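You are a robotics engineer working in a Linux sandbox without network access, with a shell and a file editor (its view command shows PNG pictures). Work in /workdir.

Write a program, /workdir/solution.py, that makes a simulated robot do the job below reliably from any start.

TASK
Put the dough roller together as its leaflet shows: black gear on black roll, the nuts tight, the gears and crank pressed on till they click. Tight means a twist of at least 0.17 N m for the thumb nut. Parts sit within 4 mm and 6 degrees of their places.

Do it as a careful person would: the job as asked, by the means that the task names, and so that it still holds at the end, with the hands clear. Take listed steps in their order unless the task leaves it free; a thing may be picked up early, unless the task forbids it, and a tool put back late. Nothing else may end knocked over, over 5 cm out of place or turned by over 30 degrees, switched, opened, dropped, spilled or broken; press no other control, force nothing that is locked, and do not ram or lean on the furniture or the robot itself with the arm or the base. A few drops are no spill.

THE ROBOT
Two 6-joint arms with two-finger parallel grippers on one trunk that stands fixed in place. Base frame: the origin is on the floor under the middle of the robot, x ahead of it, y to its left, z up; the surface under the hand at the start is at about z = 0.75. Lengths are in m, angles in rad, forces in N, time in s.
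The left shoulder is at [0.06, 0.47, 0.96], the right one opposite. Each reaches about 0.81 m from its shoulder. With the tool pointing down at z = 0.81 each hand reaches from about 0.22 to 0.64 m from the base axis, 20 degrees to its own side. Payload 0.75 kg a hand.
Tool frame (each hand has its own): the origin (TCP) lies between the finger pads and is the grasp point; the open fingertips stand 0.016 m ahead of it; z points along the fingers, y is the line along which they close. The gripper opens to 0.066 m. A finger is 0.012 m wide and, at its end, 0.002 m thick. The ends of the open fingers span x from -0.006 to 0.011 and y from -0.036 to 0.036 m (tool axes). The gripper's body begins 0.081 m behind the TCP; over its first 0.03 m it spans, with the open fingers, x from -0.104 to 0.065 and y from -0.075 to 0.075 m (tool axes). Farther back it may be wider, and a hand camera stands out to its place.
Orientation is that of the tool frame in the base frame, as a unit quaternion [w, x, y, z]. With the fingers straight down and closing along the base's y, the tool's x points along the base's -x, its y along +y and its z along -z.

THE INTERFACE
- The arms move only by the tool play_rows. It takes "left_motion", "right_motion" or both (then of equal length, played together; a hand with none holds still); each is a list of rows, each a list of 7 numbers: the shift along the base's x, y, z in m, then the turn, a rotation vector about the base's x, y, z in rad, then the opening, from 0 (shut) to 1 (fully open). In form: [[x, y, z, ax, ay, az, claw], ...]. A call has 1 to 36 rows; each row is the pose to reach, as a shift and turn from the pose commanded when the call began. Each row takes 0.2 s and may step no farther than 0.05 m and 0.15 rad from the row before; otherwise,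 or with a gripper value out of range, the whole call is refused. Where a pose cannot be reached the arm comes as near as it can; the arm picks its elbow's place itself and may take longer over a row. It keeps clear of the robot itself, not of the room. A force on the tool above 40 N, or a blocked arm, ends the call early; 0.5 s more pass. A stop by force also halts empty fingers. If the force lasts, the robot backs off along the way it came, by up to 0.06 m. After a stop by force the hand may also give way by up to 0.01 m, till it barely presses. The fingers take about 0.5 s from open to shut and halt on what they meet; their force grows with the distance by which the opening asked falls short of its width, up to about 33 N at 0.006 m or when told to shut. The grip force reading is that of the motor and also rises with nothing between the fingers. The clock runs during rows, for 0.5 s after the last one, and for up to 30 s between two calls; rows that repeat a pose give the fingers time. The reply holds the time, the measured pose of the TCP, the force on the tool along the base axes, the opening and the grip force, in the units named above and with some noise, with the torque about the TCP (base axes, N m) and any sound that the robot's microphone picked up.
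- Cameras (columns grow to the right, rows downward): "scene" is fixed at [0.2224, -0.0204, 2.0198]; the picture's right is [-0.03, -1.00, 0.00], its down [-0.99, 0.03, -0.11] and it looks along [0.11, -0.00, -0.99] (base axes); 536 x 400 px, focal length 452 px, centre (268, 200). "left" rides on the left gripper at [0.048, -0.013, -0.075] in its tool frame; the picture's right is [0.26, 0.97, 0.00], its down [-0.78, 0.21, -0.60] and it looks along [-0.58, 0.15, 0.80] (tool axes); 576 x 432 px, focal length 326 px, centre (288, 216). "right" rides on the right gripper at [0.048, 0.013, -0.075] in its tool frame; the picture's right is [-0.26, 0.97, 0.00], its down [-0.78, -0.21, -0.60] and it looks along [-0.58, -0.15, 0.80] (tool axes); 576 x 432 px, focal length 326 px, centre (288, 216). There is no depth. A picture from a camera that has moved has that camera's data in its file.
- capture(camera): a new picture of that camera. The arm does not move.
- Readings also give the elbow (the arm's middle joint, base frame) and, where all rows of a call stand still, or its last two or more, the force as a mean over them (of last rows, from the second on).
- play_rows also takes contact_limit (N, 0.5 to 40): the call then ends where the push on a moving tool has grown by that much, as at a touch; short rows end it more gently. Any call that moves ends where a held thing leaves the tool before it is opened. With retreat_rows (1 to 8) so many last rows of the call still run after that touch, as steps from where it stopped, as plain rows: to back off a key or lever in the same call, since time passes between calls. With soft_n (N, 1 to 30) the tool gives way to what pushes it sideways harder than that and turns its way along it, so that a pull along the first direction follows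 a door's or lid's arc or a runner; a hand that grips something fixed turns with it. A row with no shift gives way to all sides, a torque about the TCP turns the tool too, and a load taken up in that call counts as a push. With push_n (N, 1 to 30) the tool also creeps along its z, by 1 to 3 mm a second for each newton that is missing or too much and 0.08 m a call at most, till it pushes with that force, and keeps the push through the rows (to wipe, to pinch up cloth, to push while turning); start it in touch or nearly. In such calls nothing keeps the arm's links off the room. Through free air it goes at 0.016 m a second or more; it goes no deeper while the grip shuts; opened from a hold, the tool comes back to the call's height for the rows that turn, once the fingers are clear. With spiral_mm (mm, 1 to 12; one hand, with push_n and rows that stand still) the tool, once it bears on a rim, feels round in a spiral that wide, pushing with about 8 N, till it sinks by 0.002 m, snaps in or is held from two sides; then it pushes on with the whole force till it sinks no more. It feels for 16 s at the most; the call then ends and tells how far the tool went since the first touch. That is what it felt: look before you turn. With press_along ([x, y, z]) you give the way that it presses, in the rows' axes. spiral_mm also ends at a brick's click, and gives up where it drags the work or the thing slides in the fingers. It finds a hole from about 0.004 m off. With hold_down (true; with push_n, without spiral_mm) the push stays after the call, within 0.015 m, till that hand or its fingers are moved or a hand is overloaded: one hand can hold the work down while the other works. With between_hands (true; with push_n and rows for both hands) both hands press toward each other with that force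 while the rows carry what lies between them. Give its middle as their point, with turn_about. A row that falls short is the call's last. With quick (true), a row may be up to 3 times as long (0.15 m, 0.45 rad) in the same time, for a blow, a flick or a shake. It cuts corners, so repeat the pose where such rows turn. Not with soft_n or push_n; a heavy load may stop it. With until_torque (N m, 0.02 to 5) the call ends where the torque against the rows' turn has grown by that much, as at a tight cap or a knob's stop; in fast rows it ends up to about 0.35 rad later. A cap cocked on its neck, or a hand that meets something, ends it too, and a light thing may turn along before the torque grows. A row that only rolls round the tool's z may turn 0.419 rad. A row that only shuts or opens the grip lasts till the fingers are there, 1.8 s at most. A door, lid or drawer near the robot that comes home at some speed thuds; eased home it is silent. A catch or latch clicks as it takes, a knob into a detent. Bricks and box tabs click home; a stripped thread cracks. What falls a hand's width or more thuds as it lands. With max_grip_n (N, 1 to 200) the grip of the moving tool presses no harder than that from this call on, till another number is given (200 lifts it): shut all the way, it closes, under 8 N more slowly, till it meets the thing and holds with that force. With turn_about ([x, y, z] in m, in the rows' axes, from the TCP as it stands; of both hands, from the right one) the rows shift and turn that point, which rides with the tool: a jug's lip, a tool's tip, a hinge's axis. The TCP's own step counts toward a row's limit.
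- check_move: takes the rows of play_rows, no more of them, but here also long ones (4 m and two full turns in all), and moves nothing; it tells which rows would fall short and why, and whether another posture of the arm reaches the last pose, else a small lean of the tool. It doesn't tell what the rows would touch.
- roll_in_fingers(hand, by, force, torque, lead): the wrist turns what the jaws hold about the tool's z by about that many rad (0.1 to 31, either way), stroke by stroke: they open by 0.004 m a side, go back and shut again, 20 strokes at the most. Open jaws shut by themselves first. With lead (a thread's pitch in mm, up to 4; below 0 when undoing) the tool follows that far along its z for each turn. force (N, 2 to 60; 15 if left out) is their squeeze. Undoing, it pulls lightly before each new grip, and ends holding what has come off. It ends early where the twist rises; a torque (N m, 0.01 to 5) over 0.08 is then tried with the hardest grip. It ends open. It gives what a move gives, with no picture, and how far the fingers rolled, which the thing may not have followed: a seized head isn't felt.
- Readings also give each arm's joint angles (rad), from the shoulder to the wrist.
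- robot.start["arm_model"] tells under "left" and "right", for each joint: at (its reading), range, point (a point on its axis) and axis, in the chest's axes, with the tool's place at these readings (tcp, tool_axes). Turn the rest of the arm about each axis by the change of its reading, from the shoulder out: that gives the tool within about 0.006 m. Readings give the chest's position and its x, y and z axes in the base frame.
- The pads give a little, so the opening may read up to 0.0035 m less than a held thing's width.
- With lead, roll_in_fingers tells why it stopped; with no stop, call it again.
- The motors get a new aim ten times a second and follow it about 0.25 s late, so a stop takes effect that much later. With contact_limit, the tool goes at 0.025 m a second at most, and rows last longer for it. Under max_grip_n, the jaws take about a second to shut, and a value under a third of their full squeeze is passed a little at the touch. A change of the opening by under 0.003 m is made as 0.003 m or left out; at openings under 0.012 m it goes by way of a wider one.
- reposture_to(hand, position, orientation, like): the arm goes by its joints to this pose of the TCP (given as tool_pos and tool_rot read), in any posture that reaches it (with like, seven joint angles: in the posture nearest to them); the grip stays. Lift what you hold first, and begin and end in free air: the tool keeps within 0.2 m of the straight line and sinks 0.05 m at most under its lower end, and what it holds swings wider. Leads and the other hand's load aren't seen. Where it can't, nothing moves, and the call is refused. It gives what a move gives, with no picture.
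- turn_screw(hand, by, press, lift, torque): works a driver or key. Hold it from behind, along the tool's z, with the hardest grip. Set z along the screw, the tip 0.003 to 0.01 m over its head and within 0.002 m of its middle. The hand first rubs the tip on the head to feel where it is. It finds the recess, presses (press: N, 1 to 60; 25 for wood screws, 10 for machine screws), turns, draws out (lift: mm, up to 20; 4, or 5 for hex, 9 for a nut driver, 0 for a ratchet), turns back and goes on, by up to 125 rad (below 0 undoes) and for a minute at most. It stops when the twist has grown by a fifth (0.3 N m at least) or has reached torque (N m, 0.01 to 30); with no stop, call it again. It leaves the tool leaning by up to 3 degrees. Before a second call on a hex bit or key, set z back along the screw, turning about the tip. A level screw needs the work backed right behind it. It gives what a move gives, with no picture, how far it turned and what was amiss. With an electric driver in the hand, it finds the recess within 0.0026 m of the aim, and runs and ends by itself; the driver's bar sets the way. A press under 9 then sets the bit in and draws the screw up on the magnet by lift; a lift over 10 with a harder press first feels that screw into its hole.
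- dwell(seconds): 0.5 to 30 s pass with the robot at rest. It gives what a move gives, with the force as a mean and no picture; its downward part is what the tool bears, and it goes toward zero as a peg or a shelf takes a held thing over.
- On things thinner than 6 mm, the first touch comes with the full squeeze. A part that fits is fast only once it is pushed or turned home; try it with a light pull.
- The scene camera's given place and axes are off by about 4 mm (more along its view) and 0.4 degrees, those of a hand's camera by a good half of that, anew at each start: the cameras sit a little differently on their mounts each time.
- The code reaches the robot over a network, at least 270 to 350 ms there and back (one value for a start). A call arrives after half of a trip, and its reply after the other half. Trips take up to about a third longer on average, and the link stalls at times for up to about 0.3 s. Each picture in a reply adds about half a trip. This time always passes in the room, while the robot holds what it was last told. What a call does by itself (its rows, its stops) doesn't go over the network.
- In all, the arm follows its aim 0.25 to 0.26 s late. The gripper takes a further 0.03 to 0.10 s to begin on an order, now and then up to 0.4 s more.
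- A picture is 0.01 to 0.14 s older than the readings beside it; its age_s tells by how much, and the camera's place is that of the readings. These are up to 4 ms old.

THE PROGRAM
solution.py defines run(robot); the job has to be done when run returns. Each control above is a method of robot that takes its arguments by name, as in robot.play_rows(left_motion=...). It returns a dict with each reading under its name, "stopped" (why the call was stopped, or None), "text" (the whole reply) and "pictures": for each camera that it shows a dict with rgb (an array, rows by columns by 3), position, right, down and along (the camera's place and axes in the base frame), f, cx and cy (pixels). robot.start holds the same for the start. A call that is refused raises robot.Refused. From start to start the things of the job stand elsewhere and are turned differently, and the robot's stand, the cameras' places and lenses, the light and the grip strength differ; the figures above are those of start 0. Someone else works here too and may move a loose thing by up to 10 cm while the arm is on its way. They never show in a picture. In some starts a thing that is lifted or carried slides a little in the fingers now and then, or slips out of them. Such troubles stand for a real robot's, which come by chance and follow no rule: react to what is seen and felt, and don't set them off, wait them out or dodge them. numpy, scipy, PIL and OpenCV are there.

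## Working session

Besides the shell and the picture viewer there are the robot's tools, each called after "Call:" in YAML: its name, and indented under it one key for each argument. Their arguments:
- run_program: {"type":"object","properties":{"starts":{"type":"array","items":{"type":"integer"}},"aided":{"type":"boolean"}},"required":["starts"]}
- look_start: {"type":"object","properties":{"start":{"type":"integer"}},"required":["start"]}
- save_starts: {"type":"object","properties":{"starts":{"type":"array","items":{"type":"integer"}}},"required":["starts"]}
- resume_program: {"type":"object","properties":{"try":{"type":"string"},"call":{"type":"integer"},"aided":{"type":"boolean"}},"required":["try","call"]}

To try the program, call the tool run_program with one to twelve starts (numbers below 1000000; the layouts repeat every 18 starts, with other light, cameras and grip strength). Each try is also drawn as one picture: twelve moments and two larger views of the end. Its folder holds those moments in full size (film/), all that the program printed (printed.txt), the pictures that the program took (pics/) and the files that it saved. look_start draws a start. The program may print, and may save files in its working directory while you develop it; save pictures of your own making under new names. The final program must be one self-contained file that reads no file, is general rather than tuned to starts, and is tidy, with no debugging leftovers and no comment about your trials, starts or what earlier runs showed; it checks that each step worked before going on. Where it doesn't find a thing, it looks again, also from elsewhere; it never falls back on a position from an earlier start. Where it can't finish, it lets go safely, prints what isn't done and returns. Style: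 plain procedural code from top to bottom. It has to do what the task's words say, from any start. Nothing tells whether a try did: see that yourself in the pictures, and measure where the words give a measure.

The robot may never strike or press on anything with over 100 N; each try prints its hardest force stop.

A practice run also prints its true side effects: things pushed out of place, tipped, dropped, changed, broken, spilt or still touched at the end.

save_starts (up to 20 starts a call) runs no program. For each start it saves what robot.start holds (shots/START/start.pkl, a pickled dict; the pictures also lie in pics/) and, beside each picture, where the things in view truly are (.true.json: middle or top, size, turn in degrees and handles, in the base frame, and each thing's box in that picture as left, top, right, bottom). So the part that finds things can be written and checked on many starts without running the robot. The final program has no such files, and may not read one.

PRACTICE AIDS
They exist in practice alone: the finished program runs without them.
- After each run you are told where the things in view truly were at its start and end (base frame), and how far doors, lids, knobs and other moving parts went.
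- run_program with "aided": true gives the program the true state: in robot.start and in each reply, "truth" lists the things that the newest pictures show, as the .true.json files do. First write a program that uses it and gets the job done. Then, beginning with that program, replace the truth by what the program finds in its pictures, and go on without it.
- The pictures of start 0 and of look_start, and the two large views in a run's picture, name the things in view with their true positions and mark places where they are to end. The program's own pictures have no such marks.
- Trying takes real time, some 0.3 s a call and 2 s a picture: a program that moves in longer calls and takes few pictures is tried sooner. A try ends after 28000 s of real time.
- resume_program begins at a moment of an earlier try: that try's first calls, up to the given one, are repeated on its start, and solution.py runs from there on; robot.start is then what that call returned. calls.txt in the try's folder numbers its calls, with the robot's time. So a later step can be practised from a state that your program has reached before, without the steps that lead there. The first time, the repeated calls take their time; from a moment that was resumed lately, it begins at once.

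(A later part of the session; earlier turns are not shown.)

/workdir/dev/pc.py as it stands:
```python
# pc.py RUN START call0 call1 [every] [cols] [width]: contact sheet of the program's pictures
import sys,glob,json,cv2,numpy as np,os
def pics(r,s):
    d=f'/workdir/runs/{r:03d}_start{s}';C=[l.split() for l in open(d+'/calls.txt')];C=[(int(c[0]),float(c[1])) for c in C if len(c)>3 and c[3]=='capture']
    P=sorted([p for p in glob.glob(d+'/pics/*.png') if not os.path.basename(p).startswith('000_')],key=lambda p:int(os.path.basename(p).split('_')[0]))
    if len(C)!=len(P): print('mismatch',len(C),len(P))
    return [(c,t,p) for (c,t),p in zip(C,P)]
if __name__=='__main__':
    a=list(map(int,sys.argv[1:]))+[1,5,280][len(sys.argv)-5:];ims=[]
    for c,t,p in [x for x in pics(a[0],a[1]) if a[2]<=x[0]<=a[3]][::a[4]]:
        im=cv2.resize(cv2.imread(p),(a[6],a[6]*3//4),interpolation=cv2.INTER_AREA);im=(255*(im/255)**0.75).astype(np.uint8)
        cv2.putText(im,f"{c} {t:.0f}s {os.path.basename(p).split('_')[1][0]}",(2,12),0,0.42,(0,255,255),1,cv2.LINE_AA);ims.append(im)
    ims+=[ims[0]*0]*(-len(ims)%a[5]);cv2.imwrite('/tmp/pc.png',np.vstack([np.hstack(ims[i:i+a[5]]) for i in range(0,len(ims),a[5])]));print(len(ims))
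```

View /tmp/v.png

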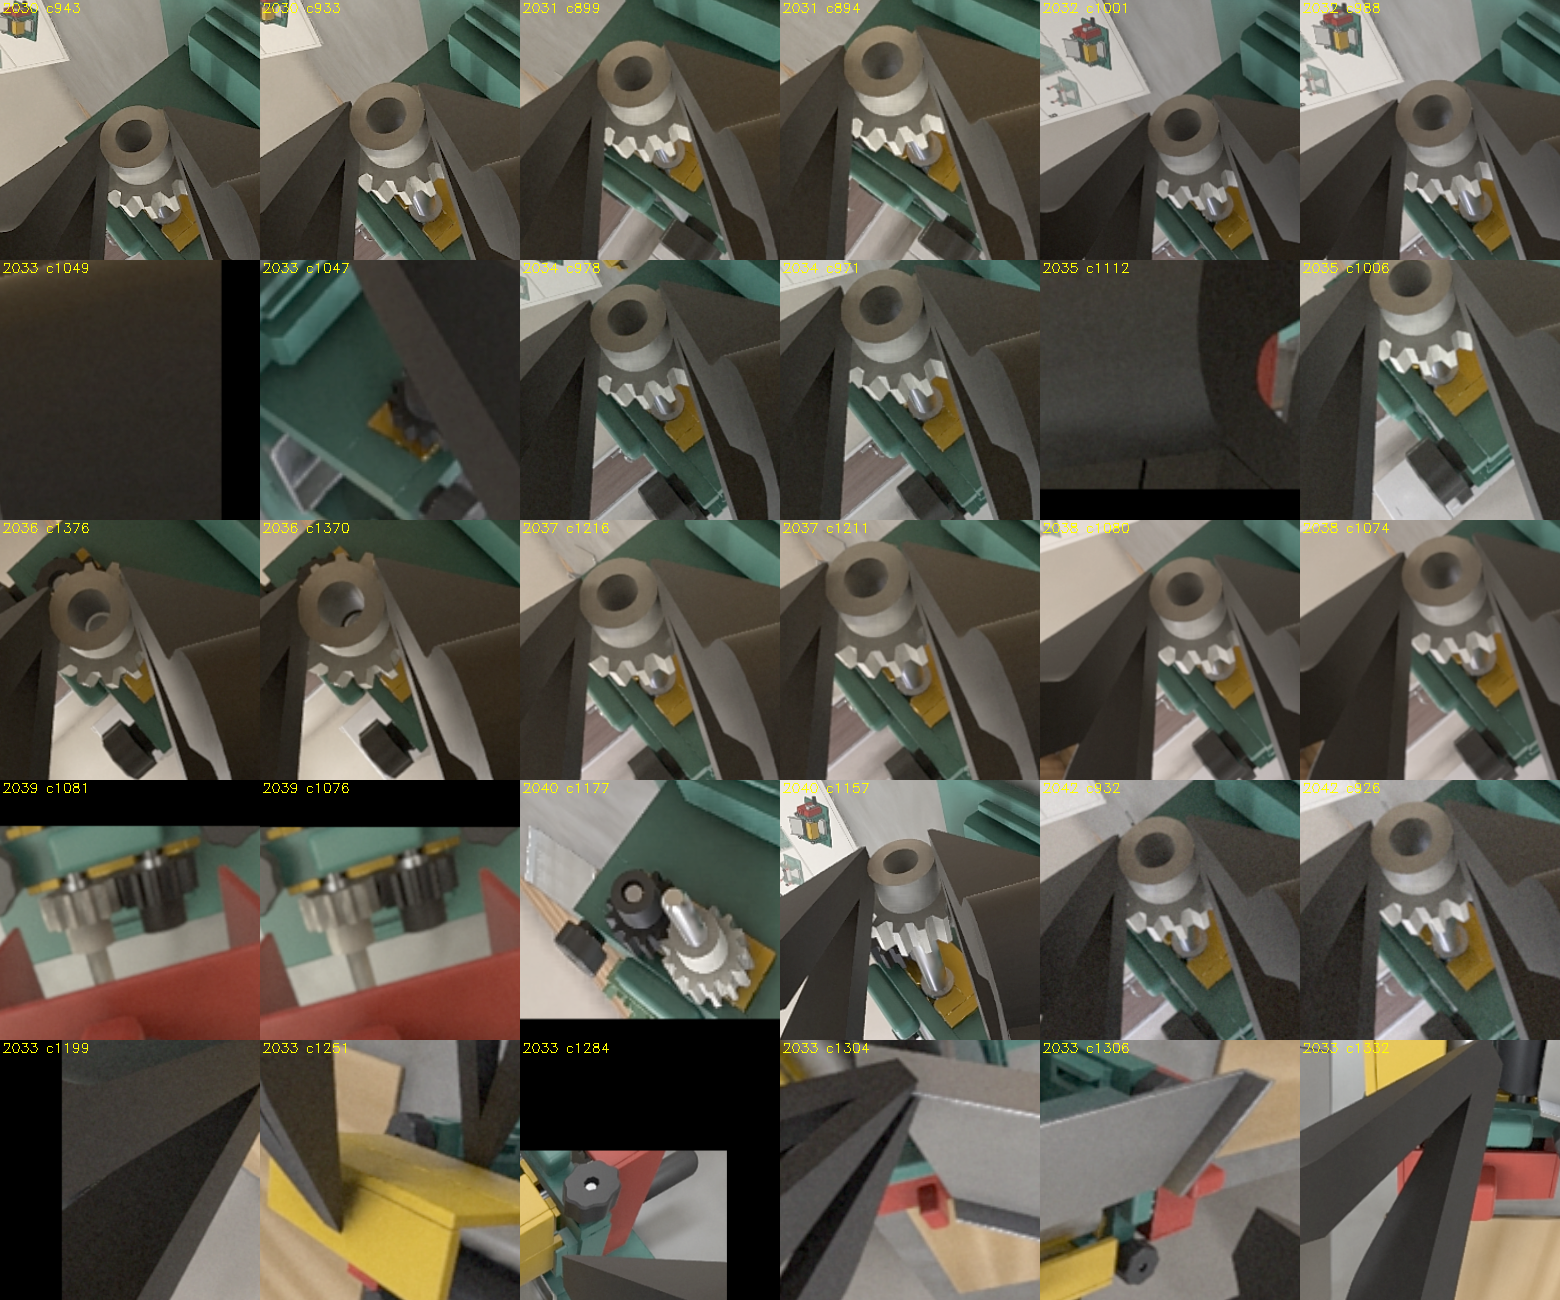

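```bash
cd /workdir; python3 dev/pc.py 45 2040 1135 1260 1 6 265; sed -n 1155,1215p runs/045_start2040/calls.txt | awk '{printf "%s:%s:%s ", $1,$2,substr($4,1,1)}'
```

```text
24
1155:2592.9:p 1156:2594.9:p 1157:2595.3:c 1158:2598.2:p 1159:2600.7:p 1160:2602.9:p 1161:2605.3:p 1162:2607.8:p 1163:2610.2:p 1164:2612.0:p 1165:2614.0:p 1166:2615.8:p 1167:2617.6:p 1168:2619.5:p 1169:2621.3:p 1170:2623.1:p 1171:2624.9:p 1172:2626.8:p 1173:2628.0:p 1174:2629.4:p 1175:2632.1:p 1176:2635.1:p 1177:2635.4:c 1178:2643.7:p 1179:2645.9:p 1180:2646.2:c 1181:2649.0:p 1182:2650.8:r 1183:2654.5:p 1184:2654.8:c 1185:2657.2:p 1186:2657.5:c 1187:2659.4:p 1188:2661.6:p 1189:2663.2:p 1190:2664.9:p 1191:2666.3:p 1192:2669.3:p 1193:2669.6:c 1194:2677.9:p 1195:2682.2:p 1196:2682.5:c 1197:2684.7:p 1198:2686.3:p 1199:2687.9:p 1200:2688.3:c 1201:2690.2:p 1202:2691.9:p 1203:2693.5:p 1204:2695.3:p 1205:2697.0:p 1206:2698.6:p 1207:2700.4:p 1208:2702.3:p 1209:2706.7:p 1210:2708.7:p 1211:2710.5:p 1212:2712.3:p 1213:2714.2:p 1214:2716.0:p 1215:2717.8:p 
```

View /tmp/pc.png

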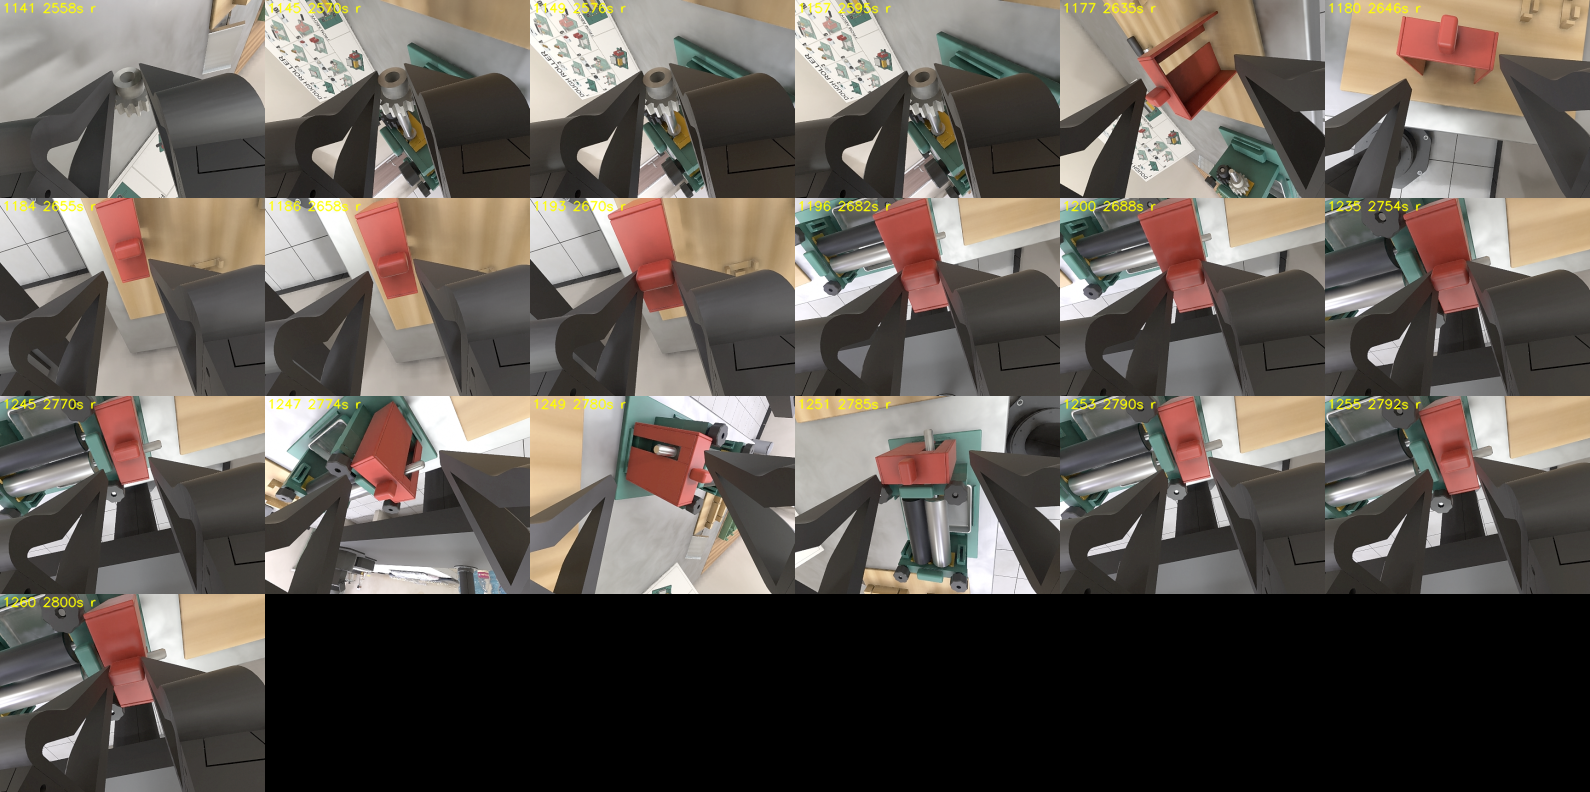

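Call:
run_program:
  starts: [2059,2061,2062,2063,2064,2065,180007,180009,360011,540013,720003,900010]

```text
start 2059: the program ran to its end; ended at 2997 s after 1344 calls; force stops 0; side effects: none; picture: runs/046_start2059/film.png
truly, at the start (base frame, m): roller frame middle [0.464, 0.044, 0.807], turned -96.0 degrees; flour catcher middle [0.57, -0.196, 0.767], turned -178.0 degrees; finger guard middle [0.705, 0.325, 0.752], turned -100.0 degrees; feed chute middle [0.633, 0.162, 0.765], turned 124.0 degrees; bearing block middle [0.29, -0.178, 0.771], turned -128.0 degrees; clamp bar middle [0.424, -0.53, 0.764], turned -120.0 degrees; bearing block middle [0.724, -0.287, 0.763], turned 4.0 degrees; clamp bar middle [0.375, -0.35, 0.768], turned -90.0 degrees; drive roll middle [0.315, 0.334, 0.779], turned -178.0 degrees; idler roll middle [0.377, 0.35, 0.779], turned -178.0 degrees; gear cover middle [0.44, -0.181, 0.814], turned -10.0 degrees; thumb nut middle [0.431, -0.286, 0.766], turned 91.0 degrees; thumb nut middle [0.564, -0.446, 0.766], turned -22.0 degrees; thumb nut middle [0.533, -0.599, 0.758], turned 147.0 degrees; thumb nut middle [0.368, -0.282, 0.766], turned -73.0 degrees; white roll gear middle [0.445, -0.41, 0.775], turned -180.0 degrees
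truly, at the end (base frame, m): roller frame middle [0.4, 0.01, 0.807], turned -92.0 degrees; flour catcher middle [0.401, 0.008, 0.771], turned 88.0 degrees; finger guard middle [0.366, 0.01, 0.838], turned -92.0 degrees; feed chute middle [0.449, 0.008, 0.853], turned -92.0 degrees; bearing block middle [0.396, -0.06, 0.829], turned 88.0 degrees; clamp bar middle [0.402, 0.079, 0.852], turned 88.0 degrees; bearing block middle [0.402, 0.08, 0.829], turned -92.0 degrees; clamp bar middle [0.396, -0.06, 0.852], turned 88.0 degrees; drive roll middle [0.382, -0.013, 0.834], turned -2.0 degrees; idler roll middle [0.414, -0.001, 0.834], turned -2.0 degrees; gear cover middle [0.395, -0.088, 0.818], turned -92.0 degrees; thumb nut middle [0.359, 0.081, 0.858], turned -74.0 degrees; thumb nut middle [0.441, -0.062, 0.858], turned -74.0 degrees; thumb nut middle [0.446, 0.078, 0.858], turned -143.0 degrees; thumb nut middle [0.353, -0.059, 0.858], turned -102.0 degrees; white roll gear middle [0.379, -0.085, 0.834], turned -2.0 degrees
Setback: the fingers missed the guard.
The dough roller is put together.

start 2061: the program ran to its end; ended at 2841 s after 1249 calls; force stops 0; side effects: none; picture: runs/046_start2061/film.png
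truly, at the start (base frame, m): roller frame middle [0.504, -0.018, 0.807], turned -95.0 degrees; flour catcher middle [0.681, -0.083, 0.759], turned 106.0 degrees; finger guard middle [0.671, 0.074, 0.752], turned 37.0 degrees; feed chute middle [0.691, 0.279, 0.769], turned -121.0 degrees; bearing block middle [0.366, -0.484, 0.771], turned -37.0 degrees; clamp bar middle [0.371, -0.324, 0.768], turned -4.0 degrees; bearing block middle [0.36, -0.144, 0.763], turned 147.0 degrees; clamp bar middle [0.425, -0.4, 0.768], turned -90.0 degrees; drive roll middle [0.387, 0.31, 0.779], turned 172.0 degrees; idler roll middle [0.45, 0.316, 0.779], turned 172.0 degrees; gear cover middle [0.571, -0.524, 0.814], turned -163.0 degrees; thumb nut middle [0.475, -0.294, 0.766], turned -80.0 degrees; thumb nut middle [0.758, -0.426, 0.758], turned 11.0 degrees; thumb nut middle [0.419, -0.334, 0.766], turned 20.0 degrees; thumb nut middle [0.674, -0.378, 0.761], turned -29.0 degrees; white roll gear middle [0.495, -0.46, 0.775], turned 180.0 degrees
truly, at the end (base frame, m): roller frame middle [0.402, 0.001, 0.807], turned -89.0 degrees; flour catcher middle [0.402, 0.003, 0.771], turned 91.0 degrees; finger guard middle [0.368, -0.001, 0.838], turned -89.0 degrees; feed chute middle [0.45, 0.002, 0.853], turned -89.0 degrees; bearing block middle [0.4, 0.071, 0.829], turned -89.0 degrees; clamp bar middle [0.404, -0.069, 0.852], turned 91.0 degrees; bearing block middle [0.403, -0.069, 0.829], turned -89.0 degrees; clamp bar middle [0.399, 0.071, 0.852], turned -89.0 degrees; drive roll middle [0.386, -0.023, 0.834], turned 2.0 degrees; idler roll middle [0.418, -0.009, 0.834], turned 1.0 degrees; gear cover middle [0.404, -0.097, 0.818], turned -89.0 degrees; thumb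 nut middle [0.359, -0.07, 0.858], turned 36.0 degrees; thumb nut middle [0.356, 0.07, 0.858], turned 162.0 degrees; thumb nut middle [0.447, -0.068, 0.858], turned 70.0 degrees; thumb nut middle [0.444, 0.072, 0.858], turned -20.0 degrees; hand crank middle [0.389, -0.141, 0.808], turned 2.0 degrees
The dough roller is put together.

start 2062: the program ran to its end; ended at 7780 s after 2541 calls; force stops 0; side effects: none; picture: runs/046_start2062/film.png
truly, at the start (base frame, m): roller frame middle [0.522, -0.027, 0.807], turned -92.0 degrees; flour catcher middle [0.365, -0.05, 0.759], turned 162.0 degrees; finger guard middle [0.517, 0.392, 0.756], turned 30.0 degrees; feed chute middle [0.665, 0.236, 0.782], turned 65.0 degrees; bearing block middle [0.328, -0.285, 0.769], turned -25.0 degrees; clamp bar middle [0.425, -0.35, 0.768], turned -90.0 degrees; bearing block middle [0.714, -0.163, 0.763], turned 28.0 degrees; clamp bar middle [0.425, -0.4, 0.768], turned -90.0 degrees; drive roll middle [0.379, 0.259, 0.779], turned -174.0 degrees; idler roll middle [0.439, 0.28, 0.779], turned -174.0 degrees; gear cover middle [0.509, -0.267, 0.814], turned 147.0 degrees; thumb nut middle [0.322, -0.162, 0.758], turned 21.0 degrees; thumb nut middle [0.4, -0.615, 0.758], turned -109.0 degrees; thumb nut middle [0.6, -0.593, 0.758], turned 52.0 degrees; thumb nut middle [0.684, -0.436, 0.762], turned 83.0 degrees; white roll gear middle [0.495, -0.46, 0.775], turned 180.0 degrees
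truly, at the end (base frame, m): roller frame middle [0.405, -0.008, 0.807], turned -89.0 degrees; flour catcher middle [0.405, -0.01, 0.771], turned 90.0 degrees; finger guard middle [0.517, 0.392, 0.756], turned 30.0 degrees; feed chute middle [0.665, 0.236, 0.782], turned 65.0 degrees; bearing block middle [0.406, -0.079, 0.829], turned 91.0 degrees; clamp bar middle [0.406, -0.078, 0.852], turned 91.0 degrees; bearing block middle [0.405, 0.061, 0.829], turned -89.0 degrees; clamp bar middle [0.405, 0.062, 0.852], turned -89.0 degrees; drive roll middle [0.39, -0.037, 0.834], turned 1.0 degrees; idler roll middle [0.421, -0.023, 0.834], turned 1.0 degrees; gear cover middle [0.509, -0.267, 0.814], turned 147.0 degrees; thumb nut middle [0.449, -0.078, 0.858], turned -5.0 degrees; thumb nut middle [0.36, 0.061, 0.858], turned 66.0 degrees; thumb nut middle [0.361, -0.079, 0.858], turned 61.0 degrees; thumb nut middle [0.684, -0.436, 0.762], turned 83.0 degrees; white roll gear middle [0.495, -0.46, 0.775], turned 180.0 degrees
Setback: the tray is not where it was.
Setback: no way to take hold of the nut.
Setback: the nut is not to be found.
Setback: no way to take hold of the nut.
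Setback: the nut is not to be found.
Setback: the nut is not to be found.
Setback: the nut is not to be found.
Setback: no way to take hold of the nut.
Setback: the nut is not to be found.
Setback: the nut is not to be found.
Setback: the nut is not to be found.
Setback: the nut is not to be found.
Setback: the nut is not to be found.
Setback: the nut is not to be found.
Setback: the nut is not to be found.
Setback: the nut is not to be found.
Not done: nut, nut, black gear, white gear, cover, crank, guard, chute

start 2063: the program ran to its end; ended at 2709 s after 1246 calls; force stops 0; side effects: none; picture: runs/046_start2063/film.png
truly, at the start (base frame, m): roller frame middle [0.447, 0.042, 0.807], turned -89.0 degrees; flour catcher middle [0.577, -0.543, 0.763], turned -96.0 degrees; finger guard middle [0.651, 0.074, 0.752], turned -62.0 degrees; feed chute middle [0.612, 0.388, 0.775], turned -171.0 degrees; bearing block middle [0.295, 0.095, 0.763], turned 104.0 degrees; clamp bar middle [0.616, -0.194, 0.768], turned -110.0 degrees; bearing block middle [0.311, -0.104, 0.763], turned 81.0 degrees; clamp bar middle [0.375, -0.35, 0.768], turned -90.0 degrees; drive roll middle [0.303, 0.334, 0.779], turned 178.0 degrees; idler roll middle [0.366, 0.346, 0.779], turned 178.0 degrees; gear cover middle [0.738, -0.296, 0.806], turned 7.0 degrees; thumb nut middle [0.496, -0.193, 0.766], turned -74.0 degrees; thumb nut middle [0.46, -0.53, 0.758], turned 62.0 degrees; thumb nut middle [0.572, -0.26, 0.766], turned 81.0 degrees; thumb nut middle [0.401, -0.296, 0.766], turned 28.0 degrees; white roll gear middle [0.445, -0.41, 0.775], turned 180.0 degrees
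truly, at the end (base frame, m): roller frame middle [0.397, 0.011, 0.807], turned -91.0 degrees; flour catcher middle [0.398, 0.009, 0.771], turned -92.0 degrees; finger guard middle [0.364, 0.011, 0.837], turned -91.0 degrees; feed chute middle [0.446, 0.009, 0.853], turned -91.0 degrees; bearing block middle [0.398, 0.081, 0.829], turned -91.0 degrees; clamp bar middle [0.399, 0.081, 0.852], turned -92.0 degrees; bearing block middle [0.396, -0.059, 0.829], turned 89.0 degrees; clamp bar middle [0.396, -0.059, 0.852], turned 88.0 degrees; drive roll middle [0.381, -0.013, 0.834], turned -1.0 degrees; idler roll middle [0.413, 0.0, 0.834], turned -1.0 degrees; gear cover middle [0.395, -0.088, 0.818], turned -92.0 degrees; thumb nut middle [0.355, 0.082, 0.858], turned 105.0 degrees; thumb nut middle [0.439, -0.06, 0.858], turned -156.0 degrees; thumb nut middle [0.351, -0.058, 0.858], turned 43.0 degrees; thumb nut middle [0.443, 0.079, 0.858], turned -119.0 degrees; white roll gear middle [0.379, -0.085, 0.834], turned -1.0 degrees
The dough roller is put together.

start 2064: the program ran to its end; ended at 3203 s after 1370 calls; force stops 0; side effects: none; picture: runs/046_start2064/film.png
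truly, at the start (base frame, m): roller frame middle [0.548, 0.035, 0.807], turned -85.0 degrees; flour catcher middle [0.631, -0.186, 0.767], turned -58.0 degrees; finger guard middle [0.73, 0.306, 0.752], turned 88.0 degrees; feed chute middle [0.706, 0.173, 0.769], turned 60.0 degrees; bearing block middle [0.4, -0.057, 0.763], turned 22.0 degrees; clamp bar middle [0.41, -0.244, 0.768], turned -166.0 degrees; bearing block middle [0.442, -0.522, 0.767], turned -153.0 degrees; clamp bar middle [0.483, -0.345, 0.768], turned -90.0 degrees; drive roll middle [0.411, 0.321, 0.779], turned 178.0 degrees; idler roll middle [0.473, 0.333, 0.779], turned 178.0 degrees; gear cover middle [0.801, -0.404, 0.806], turned 131.0 degrees; thumb nut middle [0.604, -0.577, 0.758], turned -108.0 degrees; thumb nut middle [0.443, -0.435, 0.766], turned -88.0 degrees; thumb nut middle [0.621, -0.494, 0.766], turned -18.0 degrees; thumb nut middle [0.682, -0.392, 0.766], turned -180.0 degrees; white roll gear middle [0.554, -0.405, 0.775], turned 180.0 degrees
truly, at the end (base frame, m): roller frame middle [0.413, 0.004, 0.807], turned -89.0 degrees; flour catcher middle [0.415, 0.002, 0.771], turned -89.0 degrees; finger guard middle [0.38, 0.003, 0.838], turned -89.0 degrees; feed chute middle [0.462, 0.004, 0.853], turned -89.0 degrees; bearing block middle [0.414, -0.066, 0.829], turned 91.0 degrees; clamp bar middle [0.413, 0.074, 0.852], turned 91.0 degrees; bearing block middle [0.411, 0.074, 0.829], turned -88.0 degrees; clamp bar middle [0.415, -0.066, 0.852], turned -88.0 degrees; drive roll middle [0.397, -0.02, 0.834], turned 1.0 degrees; idler roll middle [0.429, -0.005, 0.834], turned 1.0 degrees; gear cover middle [0.415, -0.094, 0.818], turned -89.0 degrees; thumb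 nut middle [0.456, 0.075, 0.858], turned -53.0 degrees; thumb nut middle [0.371, -0.067, 0.858], turned 128.0 degrees; thumb nut middle [0.459, -0.065, 0.858], turned 121.0 degrees; thumb nut middle [0.368, 0.073, 0.858], turned 85.0 degrees; white roll gear middle [0.399, -0.092, 0.834], turned 1.0 degrees
The dough roller is put together.

start 2065: the program ran to its end; ended at 3277 s after 1415 calls; force stops 0; side effects: none; picture: runs/046_start2065/film.png
truly, at the start (base frame, m): roller frame middle [0.557, 0.042, 0.807], turned -86.0 degrees; flour catcher middle [0.534, -0.192, 0.767], turned -38.0 degrees; finger guard middle [0.514, 0.41, 0.772], turned 88.0 degrees; feed chute middle [0.747, 0.424, 0.769], turned -40.0 degrees; bearing block middle [0.41, -0.09, 0.763], turned -46.0 degrees; clamp bar middle [0.734, -0.198, 0.766], turned 138.0 degrees; bearing block middle [0.746, -0.338, 0.766], turned 49.0 degrees; clamp bar middle [0.475, -0.35, 0.768], turned -90.0 degrees; drive roll middle [0.408, 0.338, 0.779], turned -179.0 degrees; idler roll middle [0.469, 0.353, 0.779], turned -179.0 degrees; gear cover middle [0.689, -0.452, 0.814], turned 104.0 degrees; thumb nut middle [0.476, -0.58, 0.758], turned 62.0 degrees; thumb nut middle [0.483, -0.529, 0.758], turned 164.0 degrees; thumb nut middle [0.412, -0.565, 0.758], turned 56.0 degrees; thumb nut middle [0.672, -0.543, 0.758], turned 90.0 degrees; white roll gear middle [0.545, -0.41, 0.775], turned 180.0 degrees
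truly, at the end (base frame, m): roller frame middle [0.412, 0.006, 0.807], turned -89.0 degrees; flour catcher middle [0.412, 0.005, 0.771], turned -89.0 degrees; finger guard middle [0.378, 0.006, 0.838], turned -89.0 degrees; feed chute middle [0.461, 0.007, 0.853], turned -89.0 degrees; bearing block middle [0.412, -0.063, 0.829], turned 91.0 degrees; clamp bar middle [0.412, 0.077, 0.852], turned 91.0 degrees; bearing block middle [0.41, 0.076, 0.829], turned 91.0 degrees; clamp bar middle [0.413, -0.063, 0.852], turned 90.0 degrees; drive roll middle [0.396, -0.018, 0.834], turned 1.0 degrees; idler roll middle [0.427, -0.004, 0.834], turned 1.0 degrees; gear cover middle [0.413, -0.092, 0.818], turned -89.0 degrees; thumb nut middle [0.457, -0.063, 0.858], turned -38.0 degrees; thumb nut middle [0.369, -0.064, 0.858], turned 114.0 degrees; thumb nut middle [0.367, 0.076, 0.858], turned -168.0 degrees; thumb nut middle [0.455, 0.077, 0.858], turned 105.0 degrees; white roll gear middle [0.397, -0.09, 0.834], turned -179.0 degrees
The dough roller is put together.

start 180007: the program ran to its end; ended at 2180 s after 958 calls; force stops 0; side effects: none; picture: runs/046_start180007/film.png
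truly, at the start (base frame, m): roller frame middle [0.464, 0.044, 0.807], turned -96.0 degrees; flour catcher middle [0.57, -0.196, 0.767], turned -178.0 degrees; finger guard middle [0.705, 0.325, 0.752], turned -100.0 degrees; feed chute middle [0.633, 0.162, 0.765], turned 124.0 degrees; bearing block middle [0.29, -0.178, 0.771], turned -128.0 degrees; clamp bar middle [0.425, -0.53, 0.764], turned -120.0 degrees; bearing block middle [0.724, -0.286, 0.763], turned 4.0 degrees; clamp bar middle [0.375, -0.35, 0.768], turned -90.0 degrees; drive roll middle [0.315, 0.334, 0.779], turned -178.0 degrees; idler roll middle [0.376, 0.35, 0.779], turned -178.0 degrees; gear cover middle [0.44, -0.181, 0.814], turned -10.0 degrees; thumb nut middle [0.431, -0.286, 0.766], turned 91.0 degrees; thumb nut middle [0.564, -0.446, 0.766], turned -22.0 degrees; thumb nut middle [0.534, -0.599, 0.758], turned 148.0 degrees; thumb nut middle [0.368, -0.282, 0.766], turned -73.0 degrees; white roll gear middle [0.445, -0.41, 0.775], turned -180.0 degrees
truly, at the end (base frame, m): roller frame middle [0.402, 0.003, 0.807], turned -92.0 degrees; flour catcher middle [0.401, 0.001, 0.771], turned 88.0 degrees; finger guard middle [0.705, 0.325, 0.752], turned -100.0 degrees; feed chute middle [0.633, 0.162, 0.765], turned 124.0 degrees; bearing block middle [0.4, -0.066, 0.829], turned 88.0 degrees; clamp bar middle [0.405, 0.073, 0.852], turned 88.0 degrees; bearing block middle [0.404, 0.073, 0.829], turned -92.0 degrees; clamp bar middle [0.4, -0.066, 0.852], turned -92.0 degrees; drive roll middle [0.385, -0.021, 0.834], turned -2.0 degrees; idler roll middle [0.417, -0.007, 0.834], turned -2.0 degrees; gear cover middle [0.44, -0.181, 0.814], turned -10.0 degrees; thumb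 nut middle [0.36, 0.075, 0.858], turned -40.0 degrees; thumb nut middle [0.443, -0.068, 0.858], turned 33.0 degrees; thumb nut middle [0.448, 0.072, 0.858], turned 165.0 degrees; thumb nut middle [0.356, -0.065, 0.858], turned 36.0 degrees; white roll gear middle [0.445, -0.41, 0.775], turned 180.0 degrees
Setback: no free way.
Setback: no free way.
Setback: no free way.
Setback: no free way.
Setback: no free way.
Setback: no free way.
Setback: no free way.
Setback: no free way.
Stopped: no free way.
Not done: white gear, cover, crank, guard, chute

start 180009: the program ran to its end; ended at 3287 s after 1416 calls; force stops 0; side effects: none; picture: runs/046_start180009/film.png
truly, at the start (base frame, m): roller frame middle [0.504, -0.018, 0.807], turned -95.0 degrees; flour catcher middle [0.681, -0.084, 0.759], turned 106.0 degrees; finger guard middle [0.671, 0.073, 0.752], turned 37.0 degrees; feed chute middle [0.691, 0.279, 0.769], turned -121.0 degrees; bearing block middle [0.366, -0.484, 0.771], turned -37.0 degrees; clamp bar middle [0.371, -0.324, 0.768], turned -4.0 degrees; bearing block middle [0.36, -0.144, 0.763], turned 147.0 degrees; clamp bar middle [0.425, -0.4, 0.768], turned -90.0 degrees; drive roll middle [0.387, 0.31, 0.779], turned 172.0 degrees; idler roll middle [0.45, 0.316, 0.779], turned 172.0 degrees; gear cover middle [0.571, -0.525, 0.814], turned -163.0 degrees; thumb nut middle [0.475, -0.294, 0.766], turned -80.0 degrees; thumb nut middle [0.757, -0.427, 0.758], turned 11.0 degrees; thumb nut middle [0.419, -0.334, 0.766], turned 20.0 degrees; thumb nut middle [0.674, -0.378, 0.761], turned -29.0 degrees; white roll gear middle [0.495, -0.46, 0.775], turned 180.0 degrees
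truly, at the end (base frame, m): roller frame middle [0.403, 0.001, 0.807], turned -89.0 degrees; flour catcher middle [0.404, -0.001, 0.771], turned 92.0 degrees; finger guard middle [0.37, 0.001, 0.837], turned -89.0 degrees; feed chute middle [0.452, 0.003, 0.853], turned -89.0 degrees; bearing block middle [0.401, 0.071, 0.829], turned -89.0 degrees; clamp bar middle [0.402, 0.072, 0.852], turned -89.0 degrees; bearing block middle [0.405, -0.068, 0.829], turned -89.0 degrees; clamp bar middle [0.406, -0.068, 0.852], turned 91.0 degrees; drive roll middle [0.388, -0.023, 0.834], turned 2.0 degrees; idler roll middle [0.419, -0.009, 0.834], turned -179.0 degrees; gear cover middle [0.406, -0.097, 0.818], turned -89.0 degrees; thumb nut middle [0.361, -0.07, 0.858], turned -142.0 degrees; thumb nut middle [0.358, 0.07, 0.858], turned -24.0 degrees; thumb nut middle [0.449, -0.068, 0.858], turned 38.0 degrees; thumb nut middle [0.446, 0.072, 0.858], turned -25.0 degrees; hand crank middle [0.391, -0.141, 0.808], turned 2.0 degrees
The dough roller is put together.

start 360011: the program ran to its end; ended at 2917 s after 1317 calls; force stops 0; side effects: none; picture: runs/046_start360011/film.png
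truly, at the start (base frame, m): roller frame middle [0.447, 0.042, 0.807], turned -89.0 degrees; flour catcher middle [0.577, -0.542, 0.763], turned -96.0 degrees; finger guard middle [0.651, 0.074, 0.752], turned -62.0 degrees; feed chute middle [0.612, 0.388, 0.775], turned -171.0 degrees; bearing block middle [0.295, 0.095, 0.763], turned 104.0 degrees; clamp bar middle [0.617, -0.194, 0.768], turned -110.0 degrees; bearing block middle [0.311, -0.103, 0.763], turned 81.0 degrees; clamp bar middle [0.375, -0.35, 0.768], turned -90.0 degrees; drive roll middle [0.303, 0.334, 0.779], turned 178.0 degrees; idler roll middle [0.366, 0.346, 0.779], turned 178.0 degrees; gear cover middle [0.738, -0.296, 0.806], turned 7.0 degrees; thumb nut middle [0.496, -0.193, 0.766], turned -74.0 degrees; thumb nut middle [0.46, -0.53, 0.758], turned 62.0 degrees; thumb nut middle [0.572, -0.26, 0.766], turned 81.0 degrees; thumb nut middle [0.401, -0.296, 0.766], turned 28.0 degrees; white roll gear middle [0.445, -0.41, 0.775], turned 180.0 degrees
truly, at the end (base frame, m): roller frame middle [0.4, 0.011, 0.807], turned -91.0 degrees; flour catcher middle [0.401, 0.009, 0.771], turned -91.0 degrees; finger guard middle [0.366, 0.011, 0.837], turned -91.0 degrees; feed chute middle [0.449, 0.009, 0.853], turned -91.0 degrees; bearing block middle [0.4, 0.081, 0.829], turned -91.0 degrees; clamp bar middle [0.4, 0.08, 0.852], turned -91.0 degrees; bearing block middle [0.398, -0.058, 0.829], turned 89.0 degrees; clamp bar middle [0.399, -0.058, 0.852], turned 89.0 degrees; drive roll middle [0.383, -0.012, 0.834], turned -1.0 degrees; idler roll middle [0.415, 0.001, 0.834], turned -1.0 degrees; gear cover middle [0.398, -0.087, 0.818], turned -91.0 degrees; thumb nut middle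 [0.354, -0.058, 0.858], turned -70.0 degrees; thumb nut middle [0.445, 0.08, 0.858], turned -89.0 degrees; thumb nut middle [0.357, 0.082, 0.858], turned 111.0 degrees; thumb nut middle [0.442, -0.06, 0.858], turned 81.0 degrees; white roll gear middle [0.382, -0.084, 0.834], turned -1.0 degrees
Setback: the block is not where it was.
The dough roller is put together.

start 540013: the program ran to its end; ended at 3416 s after 1536 calls; force stops 0; side effects: none; picture: runs/046_start540013/film.png
truly, at the start (base frame, m): roller frame middle [0.557, 0.042, 0.807], turned -86.0 degrees; flour catcher middle [0.534, -0.192, 0.767], turned -38.0 degrees; finger guard middle [0.514, 0.41, 0.772], turned 88.0 degrees; feed chute middle [0.747, 0.424, 0.769], turned -40.0 degrees; bearing block middle [0.41, -0.09, 0.763], turned -46.0 degrees; clamp bar middle [0.734, -0.198, 0.766], turned 138.0 degrees; bearing block middle [0.746, -0.337, 0.766], turned 49.0 degrees; clamp bar middle [0.475, -0.35, 0.768], turned -90.0 degrees; drive roll middle [0.408, 0.338, 0.779], turned -179.0 degrees; idler roll middle [0.469, 0.353, 0.779], turned -178.0 degrees; gear cover middle [0.689, -0.451, 0.814], turned 104.0 degrees; thumb nut middle [0.477, -0.58, 0.758], turned 62.0 degrees; thumb nut middle [0.483, -0.529, 0.758], turned 164.0 degrees; thumb nut middle [0.412, -0.565, 0.758], turned 56.0 degrees; thumb nut middle [0.672, -0.543, 0.758], turned 90.0 degrees; white roll gear middle [0.545, -0.41, 0.775], turned 180.0 degrees
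truly, at the end (base frame, m): roller frame middle [0.412, 0.005, 0.807], turned -90.0 degrees; flour catcher middle [0.414, 0.002, 0.771], turned -90.0 degrees; finger guard middle [0.379, 0.004, 0.837], turned -90.0 degrees; feed chute middle [0.461, 0.005, 0.853], turned -90.0 degrees; bearing block middle [0.413, -0.065, 0.829], turned 90.0 degrees; clamp bar middle [0.413, 0.075, 0.852], turned 91.0 degrees; bearing block middle [0.411, 0.075, 0.829], turned 91.0 degrees; clamp bar middle [0.413, -0.064, 0.852], turned 90.0 degrees; drive roll middle [0.396, -0.019, 0.834], turned 1.0 degrees; idler roll middle [0.427, -0.006, 0.834], turned 0.0 degrees; gear cover middle [0.413, -0.094, 0.818], turned -90.0 degrees; thumb nut middle [0.368, 0.074, 0.858], turned 160.0 degrees; thumb nut middle [0.369, -0.066, 0.858], turned -160.0 degrees; thumb nut middle [0.457, -0.065, 0.858], turned 147.0 degrees; thumb nut middle [0.456, 0.075, 0.858], turned 147.0 degrees; white roll gear middle [0.397, -0.091, 0.834], turned -179.0 degrees
Setback: stopped: stopped in row 6 (right hand): the held thing left the tool; the commanded pose is now the measured one.
The dough roller is put together.

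start 720003: the program ran to its end; ended at 4484 s after 1475 calls; force stops 0; side effects: none; picture: runs/046_start720003/film.png
truly, at the start (base frame, m): roller frame middle [0.525, 0.04, 0.807], turned -90.0 degrees; flour catcher middle [0.627, -0.168, 0.767], turned -67.0 degrees; finger guard middle [0.526, 0.197, 0.762], turned -169.0 degrees; feed chute middle [0.386, 0.169, 0.781], turned -13.0 degrees; bearing block middle [0.369, -0.018, 0.763], turned 92.0 degrees; clamp bar middle [0.385, -0.156, 0.768], turned 78.0 degrees; bearing block middle [0.693, -0.332, 0.769], turned -24.0 degrees; clamp bar middle [0.442, -0.326, 0.768], turned -87.0 degrees; drive roll middle [0.368, 0.317, 0.779], turned 180.0 degrees; idler roll middle [0.43, 0.331, 0.779], turned 180.0 degrees; gear cover middle [0.589, -0.437, 0.814], turned 172.0 degrees; thumb nut middle [0.353, -0.08, 0.758], turned -33.0 degrees; thumb nut middle [0.545, -0.284, 0.766], turned 141.0 degrees; thumb nut middle [0.506, -0.115, 0.762], turned -11.0 degrees; thumb nut middle [0.679, -0.481, 0.762], turned 4.0 degrees; white roll gear middle [0.515, -0.382, 0.775], turned -177.0 degrees
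truly, at the end (base frame, m): roller frame middle [0.399, 0.008, 0.807], turned -91.0 degrees; flour catcher middle [0.399, 0.005, 0.771], turned -91.0 degrees; finger guard middle [0.686, 0.47, 0.752], turned -150.0 degrees; feed chute middle [0.74, 0.343, 0.765], turned 30.0 degrees; bearing block middle [0.398, -0.062, 0.829], turned 89.0 degrees; clamp bar middle [0.385, -0.155, 0.768], turned 78.0 degrees; bearing block middle [0.521, -0.068, 0.785], turned 180.0 degrees; clamp bar middle [0.442, -0.326, 0.768], turned -87.0 degrees; drive roll middle [0.368, 0.317, 0.779], turned 180.0 degrees; idler roll middle [0.43, 0.33, 0.779], turned 180.0 degrees; gear cover middle [0.362, -0.531, 0.806], turned 60.0 degrees; thumb nut middle [0.452, -0.251, 0.766], turned -45.0 degrees; thumb nut middle [0.545, -0.284, 0.766], turned 141.0 degrees; thumb nut middle [0.325, -0.26, 0.762], turned 88.0 degrees; thumb nut middle [0.324, -0.331, 0.762], turned -90.0 degrees; white roll gear middle [0.515, -0.382, 0.775], turned -168.0 degrees
Setback: stopped: stopped in row 3 (left hand): the held thing left the tool; the commanded pose is now the measured one.
Setback: stopped: stopped in row 5 (right hand): the arm was blocked; the commanded pose is now the measured one.
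Setback: the block is not to be found.
Setback: the block is not to be found.
Setback: the block is not to be found.
Setback: the block is not to be found.
Setback: the block is not to be found.
Setback: the block is not to be found.
Setback: the block is not to be found.
Setback: the block is not to be found.
Not done: block, idler roll, drive roll, bar, bar, nut, nut, nut, nut, black gear, white gear, cover, crank, guard, chute

start 900010: the program ran to its end; ended at 3213 s after 1371 calls; force stops 0; side effects: none; picture: runs/046_start900010/film.png
truly, at the start (base frame, m): roller frame middle [0.522, -0.027, 0.807], turned -92.0 degrees; flour catcher middle [0.365, -0.05, 0.759], turned 162.0 degrees; finger guard middle [0.517, 0.392, 0.756], turned 30.0 degrees; feed chute middle [0.665, 0.236, 0.782], turned 65.0 degrees; bearing block middle [0.328, -0.285, 0.769], turned -25.0 degrees; clamp bar middle [0.425, -0.35, 0.768], turned -90.0 degrees; bearing block middle [0.714, -0.163, 0.763], turned 28.0 degrees; clamp bar middle [0.425, -0.4, 0.768], turned -90.0 degrees; drive roll middle [0.379, 0.259, 0.779], turned -174.0 degrees; idler roll middle [0.439, 0.28, 0.779], turned -174.0 degrees; gear cover middle [0.509, -0.267, 0.814], turned 147.0 degrees; thumb nut middle [0.322, -0.162, 0.758], turned 21.0 degrees; thumb nut middle [0.4, -0.615, 0.758], turned -109.0 degrees; thumb nut middle [0.6, -0.593, 0.758], turned 52.0 degrees; thumb nut middle [0.684, -0.436, 0.762], turned 83.0 degrees; white roll gear middle [0.495, -0.46, 0.775], turned 180.0 degrees
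truly, at the end (base frame, m): roller frame middle [0.404, -0.007, 0.807], turned -89.0 degrees; flour catcher middle [0.405, -0.008, 0.771], turned 90.0 degrees; finger guard middle [0.37, -0.008, 0.838], turned -89.0 degrees; feed chute middle [0.453, -0.007, 0.853], turned -89.0 degrees; bearing block middle [0.404, -0.076, 0.829], turned 91.0 degrees; clamp bar middle [0.406, -0.076, 0.852], turned 90.0 degrees; bearing block middle [0.402, 0.064, 0.829], turned 91.0 degrees; clamp bar middle [0.404, 0.064, 0.852], turned -89.0 degrees; drive roll middle [0.388, -0.03, 0.834], turned 1.0 degrees; idler roll middle [0.419, -0.016, 0.834], turned 1.0 degrees; gear cover middle [0.405, -0.105, 0.818], turned -89.0 degrees; thumb nut middle [0.361, -0.077, 0.858], turned 113.0 degrees; thumb nut middle [0.359, 0.063, 0.858], turned -23.0 degrees; thumb nut middle [0.449, -0.076, 0.858], turned -78.0 degrees; thumb nut middle [0.447, 0.064, 0.858], turned 110.0 degrees; white roll gear middle [0.389, -0.102, 0.834], turned 1.0 degrees
Setback: the crank is not where it was.
The dough roller is put together.
```

```bash
cd /workdir; python3 dev/pc.py 46 2062 640 1000 1 9 176; cp /tmp/pc.png /tmp/a.png; python3 dev/pc.py 46 180007 900 960 1 5 300; cp /tmp/pc.png /tmp/b.png; tail -32 runs/046_start180007/calls.txt | awk '{printf "%s:%s:%s ", $1,$2,substr($4,1,1)}'; cat src/55_clearance.py
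```

```text
90
15
927:2125.7:c 928:2126.4:c 929:2130.0:p 930:2131.6:p 931:2133.5:p 932:2135.1:p 933:2135.4:c 934:2137.5:p 935:2139.2:p 936:2140.8:p 937:2142.4:p 938:2144.3:p 939:2146.3:p 940:2148.2:p 941:2150.0:p 942:2150.4:c 943:2152.6:p 944:2154.4:p 945:2156.2:p 946:2158.1:p 947:2159.9:p 948:2161.7:p 949:2163.6:p 950:2165.4:p 951:2167.3:p 952:2169.2:p 953:2171.0:p 954:2172.9:p 955:2174.7:p 956:2175.9:p 957:2177.4:p 958:2180.1:p 

# ---------------------------------------------------------------- keeping clear of things

TIP = 0.0166
OPEN = 0.066
# A finger's section at some places along the tool's z: z, x from, x to, y from, y to (y counted from half the opening).
FINGER = np.array([(-81, -21, 21, 3, 24), (-58.1, -21, 21, 3, 24), (-58, -32, 28, 6, 30), (-45, -32, 28, 6, 30),
                   (-30, -20.9, 16.9, 5.4, 24.3), (16.6, -1.7, 8.1, 0, 1.64)]) * MM
BODY = np.array([[(-42, -75, -110), (25, 75, -81)], [(25, -36, -110), (66, 36, -72)], [(-104, -35, -152), (40, 35, -98)],
                 [(-34, -34, -215), (34, 34, -110)]]) * MM


def hand_points(width):
    """Points on the fingers (the first 48) and on the gripper's body, in tool axes."""
    fingers = [(x, s * (y + width / 2), row[0]) for row in FINGER[::-1] for s in (1, -1) for x in row[1:3] for y in row[3:]]
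    shares = np.indices((3, 3, 2)).reshape(3, -1).T / (2, 2, 1)
    return np.vstack([fingers] + [low + shares * (high - low) for low, high in BODY])


def hand_gap(points, width):
    """About how far each point (tool axes) lies from the gripper. The body counts as a little bigger than it is."""
    x, y, z = points[..., 0], np.abs(points[..., 1]) - width / 2, points[..., 2]
    x0, x1, y0, y1 = (np.interp(z, FINGER[:, 0], FINGER[:, k]) for k in range(1, 5))
    gap = np.maximum.reduce([0.93 * (x0 - x), 0.97 * (x - x1), y0 - y, 0.9 * (y - y1), z - TIP, FINGER[0, 0] - z])
    for low, high in BODY:
        gap = np.minimum(gap, np.maximum(low - points, points - high).max(-1) - 0.003)
    return gap


def room_gap(points):
    """How far points lie from the table, the boards, the wall, the leaflet and the robot's own platform and mast."""
    x, y, z = points[..., 0], points[..., 1], points[..., 2]
    gap = np.minimum.reduce([z - floor_under(points), y - TABLE['right'] - 0.002, np.maximum(x - 0.182, z - 0.845), np.maximum(x + 0.06, np.abs(y) - 0.15)])
    for thing in things_named('leaflet'):
        gap = np.minimum(gap, depth_outside(thing['shape'], apply(inv(thing['T']), points).reshape(-1, 3)).reshape(gap.shape) - 0.012)
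    return gap


def cloud_of(shape):
    """Points about 3 mm apart on a shape, without the flat top of a board."""
    if 'cloud' not in shape:
        points = np.vstack([shape['edge'], shape['skin']])
        points = points[points[:, 2] > {'rack board': 8.1 * MM, 'gear board': 8.1 * MM, 'frame': 11.6 * MM}.get(shape['name'], -1)]
        shape['cloud'] = points[np.unique(np.floor(points / 0.003), axis=0, return_index=True)[1]]
    return shape['cloud']


def obstacles(*ignored):
    """Points on all things that stand or lie on the table."""
    return np.vstack([np.zeros((1, 3))] + [apply(thing['T'], cloud_of(thing['shape'])) for thing in THINGS if thing['state'] != 'held'
                                           and thing['shape']['name'] != 'leaflet' and all(thing is not other for other in ignored)])


def other_arm(arm):
    return ARMS['left' if arm['hand'] == 'right' else 'right']


def nearby(cloud, points, margin):
    return cloud[np.all((cloud > points.min(0) - margin) & (cloud < points.max(0) + margin), 1)]


def hand_room(tools, width, cloud, enough=0.03):
    """The least gap between the gripper and the things round it, at each tool pose. The fingertips may come closest."""
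    placed = hand_points(width) @ np.swapaxes(tools[:, :3, :3], 1, 2) + tools[:, None, :3, 3]
    gaps = (room_gap(placed) + np.r_[[0.003] * 8, [0] * 40, [-0.004] * 72]).min(1)
    for k in range(len(tools) if len(cloud) else 0):
        gaps[k] = min(gaps[k], hand_gap(apply(inv(tools[k]), nearby(cloud, placed[k], enough)), width).min(initial=enough))
    return gaps


def arm_room(arm, qs, alone=False):
    """The least gap between the arm's links and the room or the robot itself, at each posture."""
    balls, radii = arm_balls(arm, qs + joint_error(arm, qs))
    gaps = (room_gap(balls[:, 3:14]) - radii[3:14]).min(1)
    own = np.maximum(norm(balls[:, 13:, :2] - arm['shoulder'][:2]) - 0.11, balls[:, 13:, 2] - 1.02) - radii[13:]
    gaps = np.minimum(gaps, own.min(1))
    if not alone:
        other = other_arm(arm)
        theirs = arm_balls(other, other['q'] + joint_error(other, other['q']))[0]
        gaps = np.minimum(gaps, (norm(balls[:, :, None] - theirs) - radii - radii[:, None]).min((1, 2)))
    return gaps


def clearance(arm, qs, width, cloud):
    """The least gap at each posture between the arm, with what it holds, and all else. A load has to stay well over the table."""
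    qs, load = np.reshape(qs, (-1, 6)), other_arm(arm)['held']
    tools = tool_pose(arm, qs)
    if load:
        cloud = np.vstack([cloud, apply(load['T'], cloud_of(load['shape']))])
    gaps = np.minimum(hand_room(tools, width, cloud), arm_room(arm, qs))
    if arm['held']:
        shape = arm['held']['shape']
        for k, T in enumerate(tools @ arm['held']['in hand']):
            corners = apply(T, shape['corners'])
            gaps[k] = min(gaps[k], room_gap(corners).min(), 0.012 + 0.22 * (apply(T, shape['middle'])[0] - TABLE['near']),
                          depth_outside(shape, apply(inv(T), nearby(cloud, corners, 0.03)[::3])).min(initial=0.03))
    return gaps


def joint_line(a, b, step=0.06):
    return a + np.linspace(0, 1, int(np.abs((b - a) * (1, 1, 1, 0.6, 0.6, 0.4)).max() / step) + 2)[:, None] * (b - a)


def route(arm, goal, width):
    """Corners of a way through free air, by joints, from where the arm is to the goal; None if there is none."""
    cloud, start = obstacles(), arm['q']
    ends = clearance(arm, [start, goal], width, cloud) - 0.002

    def is_free(a, b):
        qs = joint_line(a, b)
        needed = np.minimum(0.022, np.min(ends + 0.04 * norm((qs[:, None] - [start, goal])[..., :5]), 1))
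        return all(np.all(clearance(arm, qs[k::4], width, cloud) > needed[k::4]) for k in (2, 0, 1, 3) if k < len(qs))
    if is_free(start, goal):
        return [goal]
    raised = np.array([0, -1, 0.3, 0, 0.3, 0])
    for amount in (0.15, 0.3, 0.5):
        for corners in ([(start + goal) / 2 + amount * raised], [start + amount * raised, goal + amount * raised]):
            corners = list(np.clip(corners, LOW + 0.15, HIGH - 0.08)) + [goal]
            if all(is_free(a, b) for a, b in zip([start] + corners, corners)):
                return corners
    trees = [[start]], [[goal]]
    for attempt in range(150):
        mine, theirs = trees[attempt % 2], trees[1 - attempt % 2]
        branch = mine[RNG.integers(len(mine))]
        corner = np.clip(branch[-1] + RNG.uniform(0, 0.4) * raised + RNG.normal(0, RNG.uniform(0.05, 0.5), 6), LOW + 0.15, HIGH - 0.08)
        if is_free(branch[-1], corner):
            mine.append(branch + [corner])
            for other in sorted(theirs, key=lambda b: norm(b[-1] - corner))[:2]:
                if is_free(corner, other[-1]):
                    way = mine[-1] + other[::-1]
                    return (way[::-1] if attempt % 2 else way)[1:]
    return None
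```

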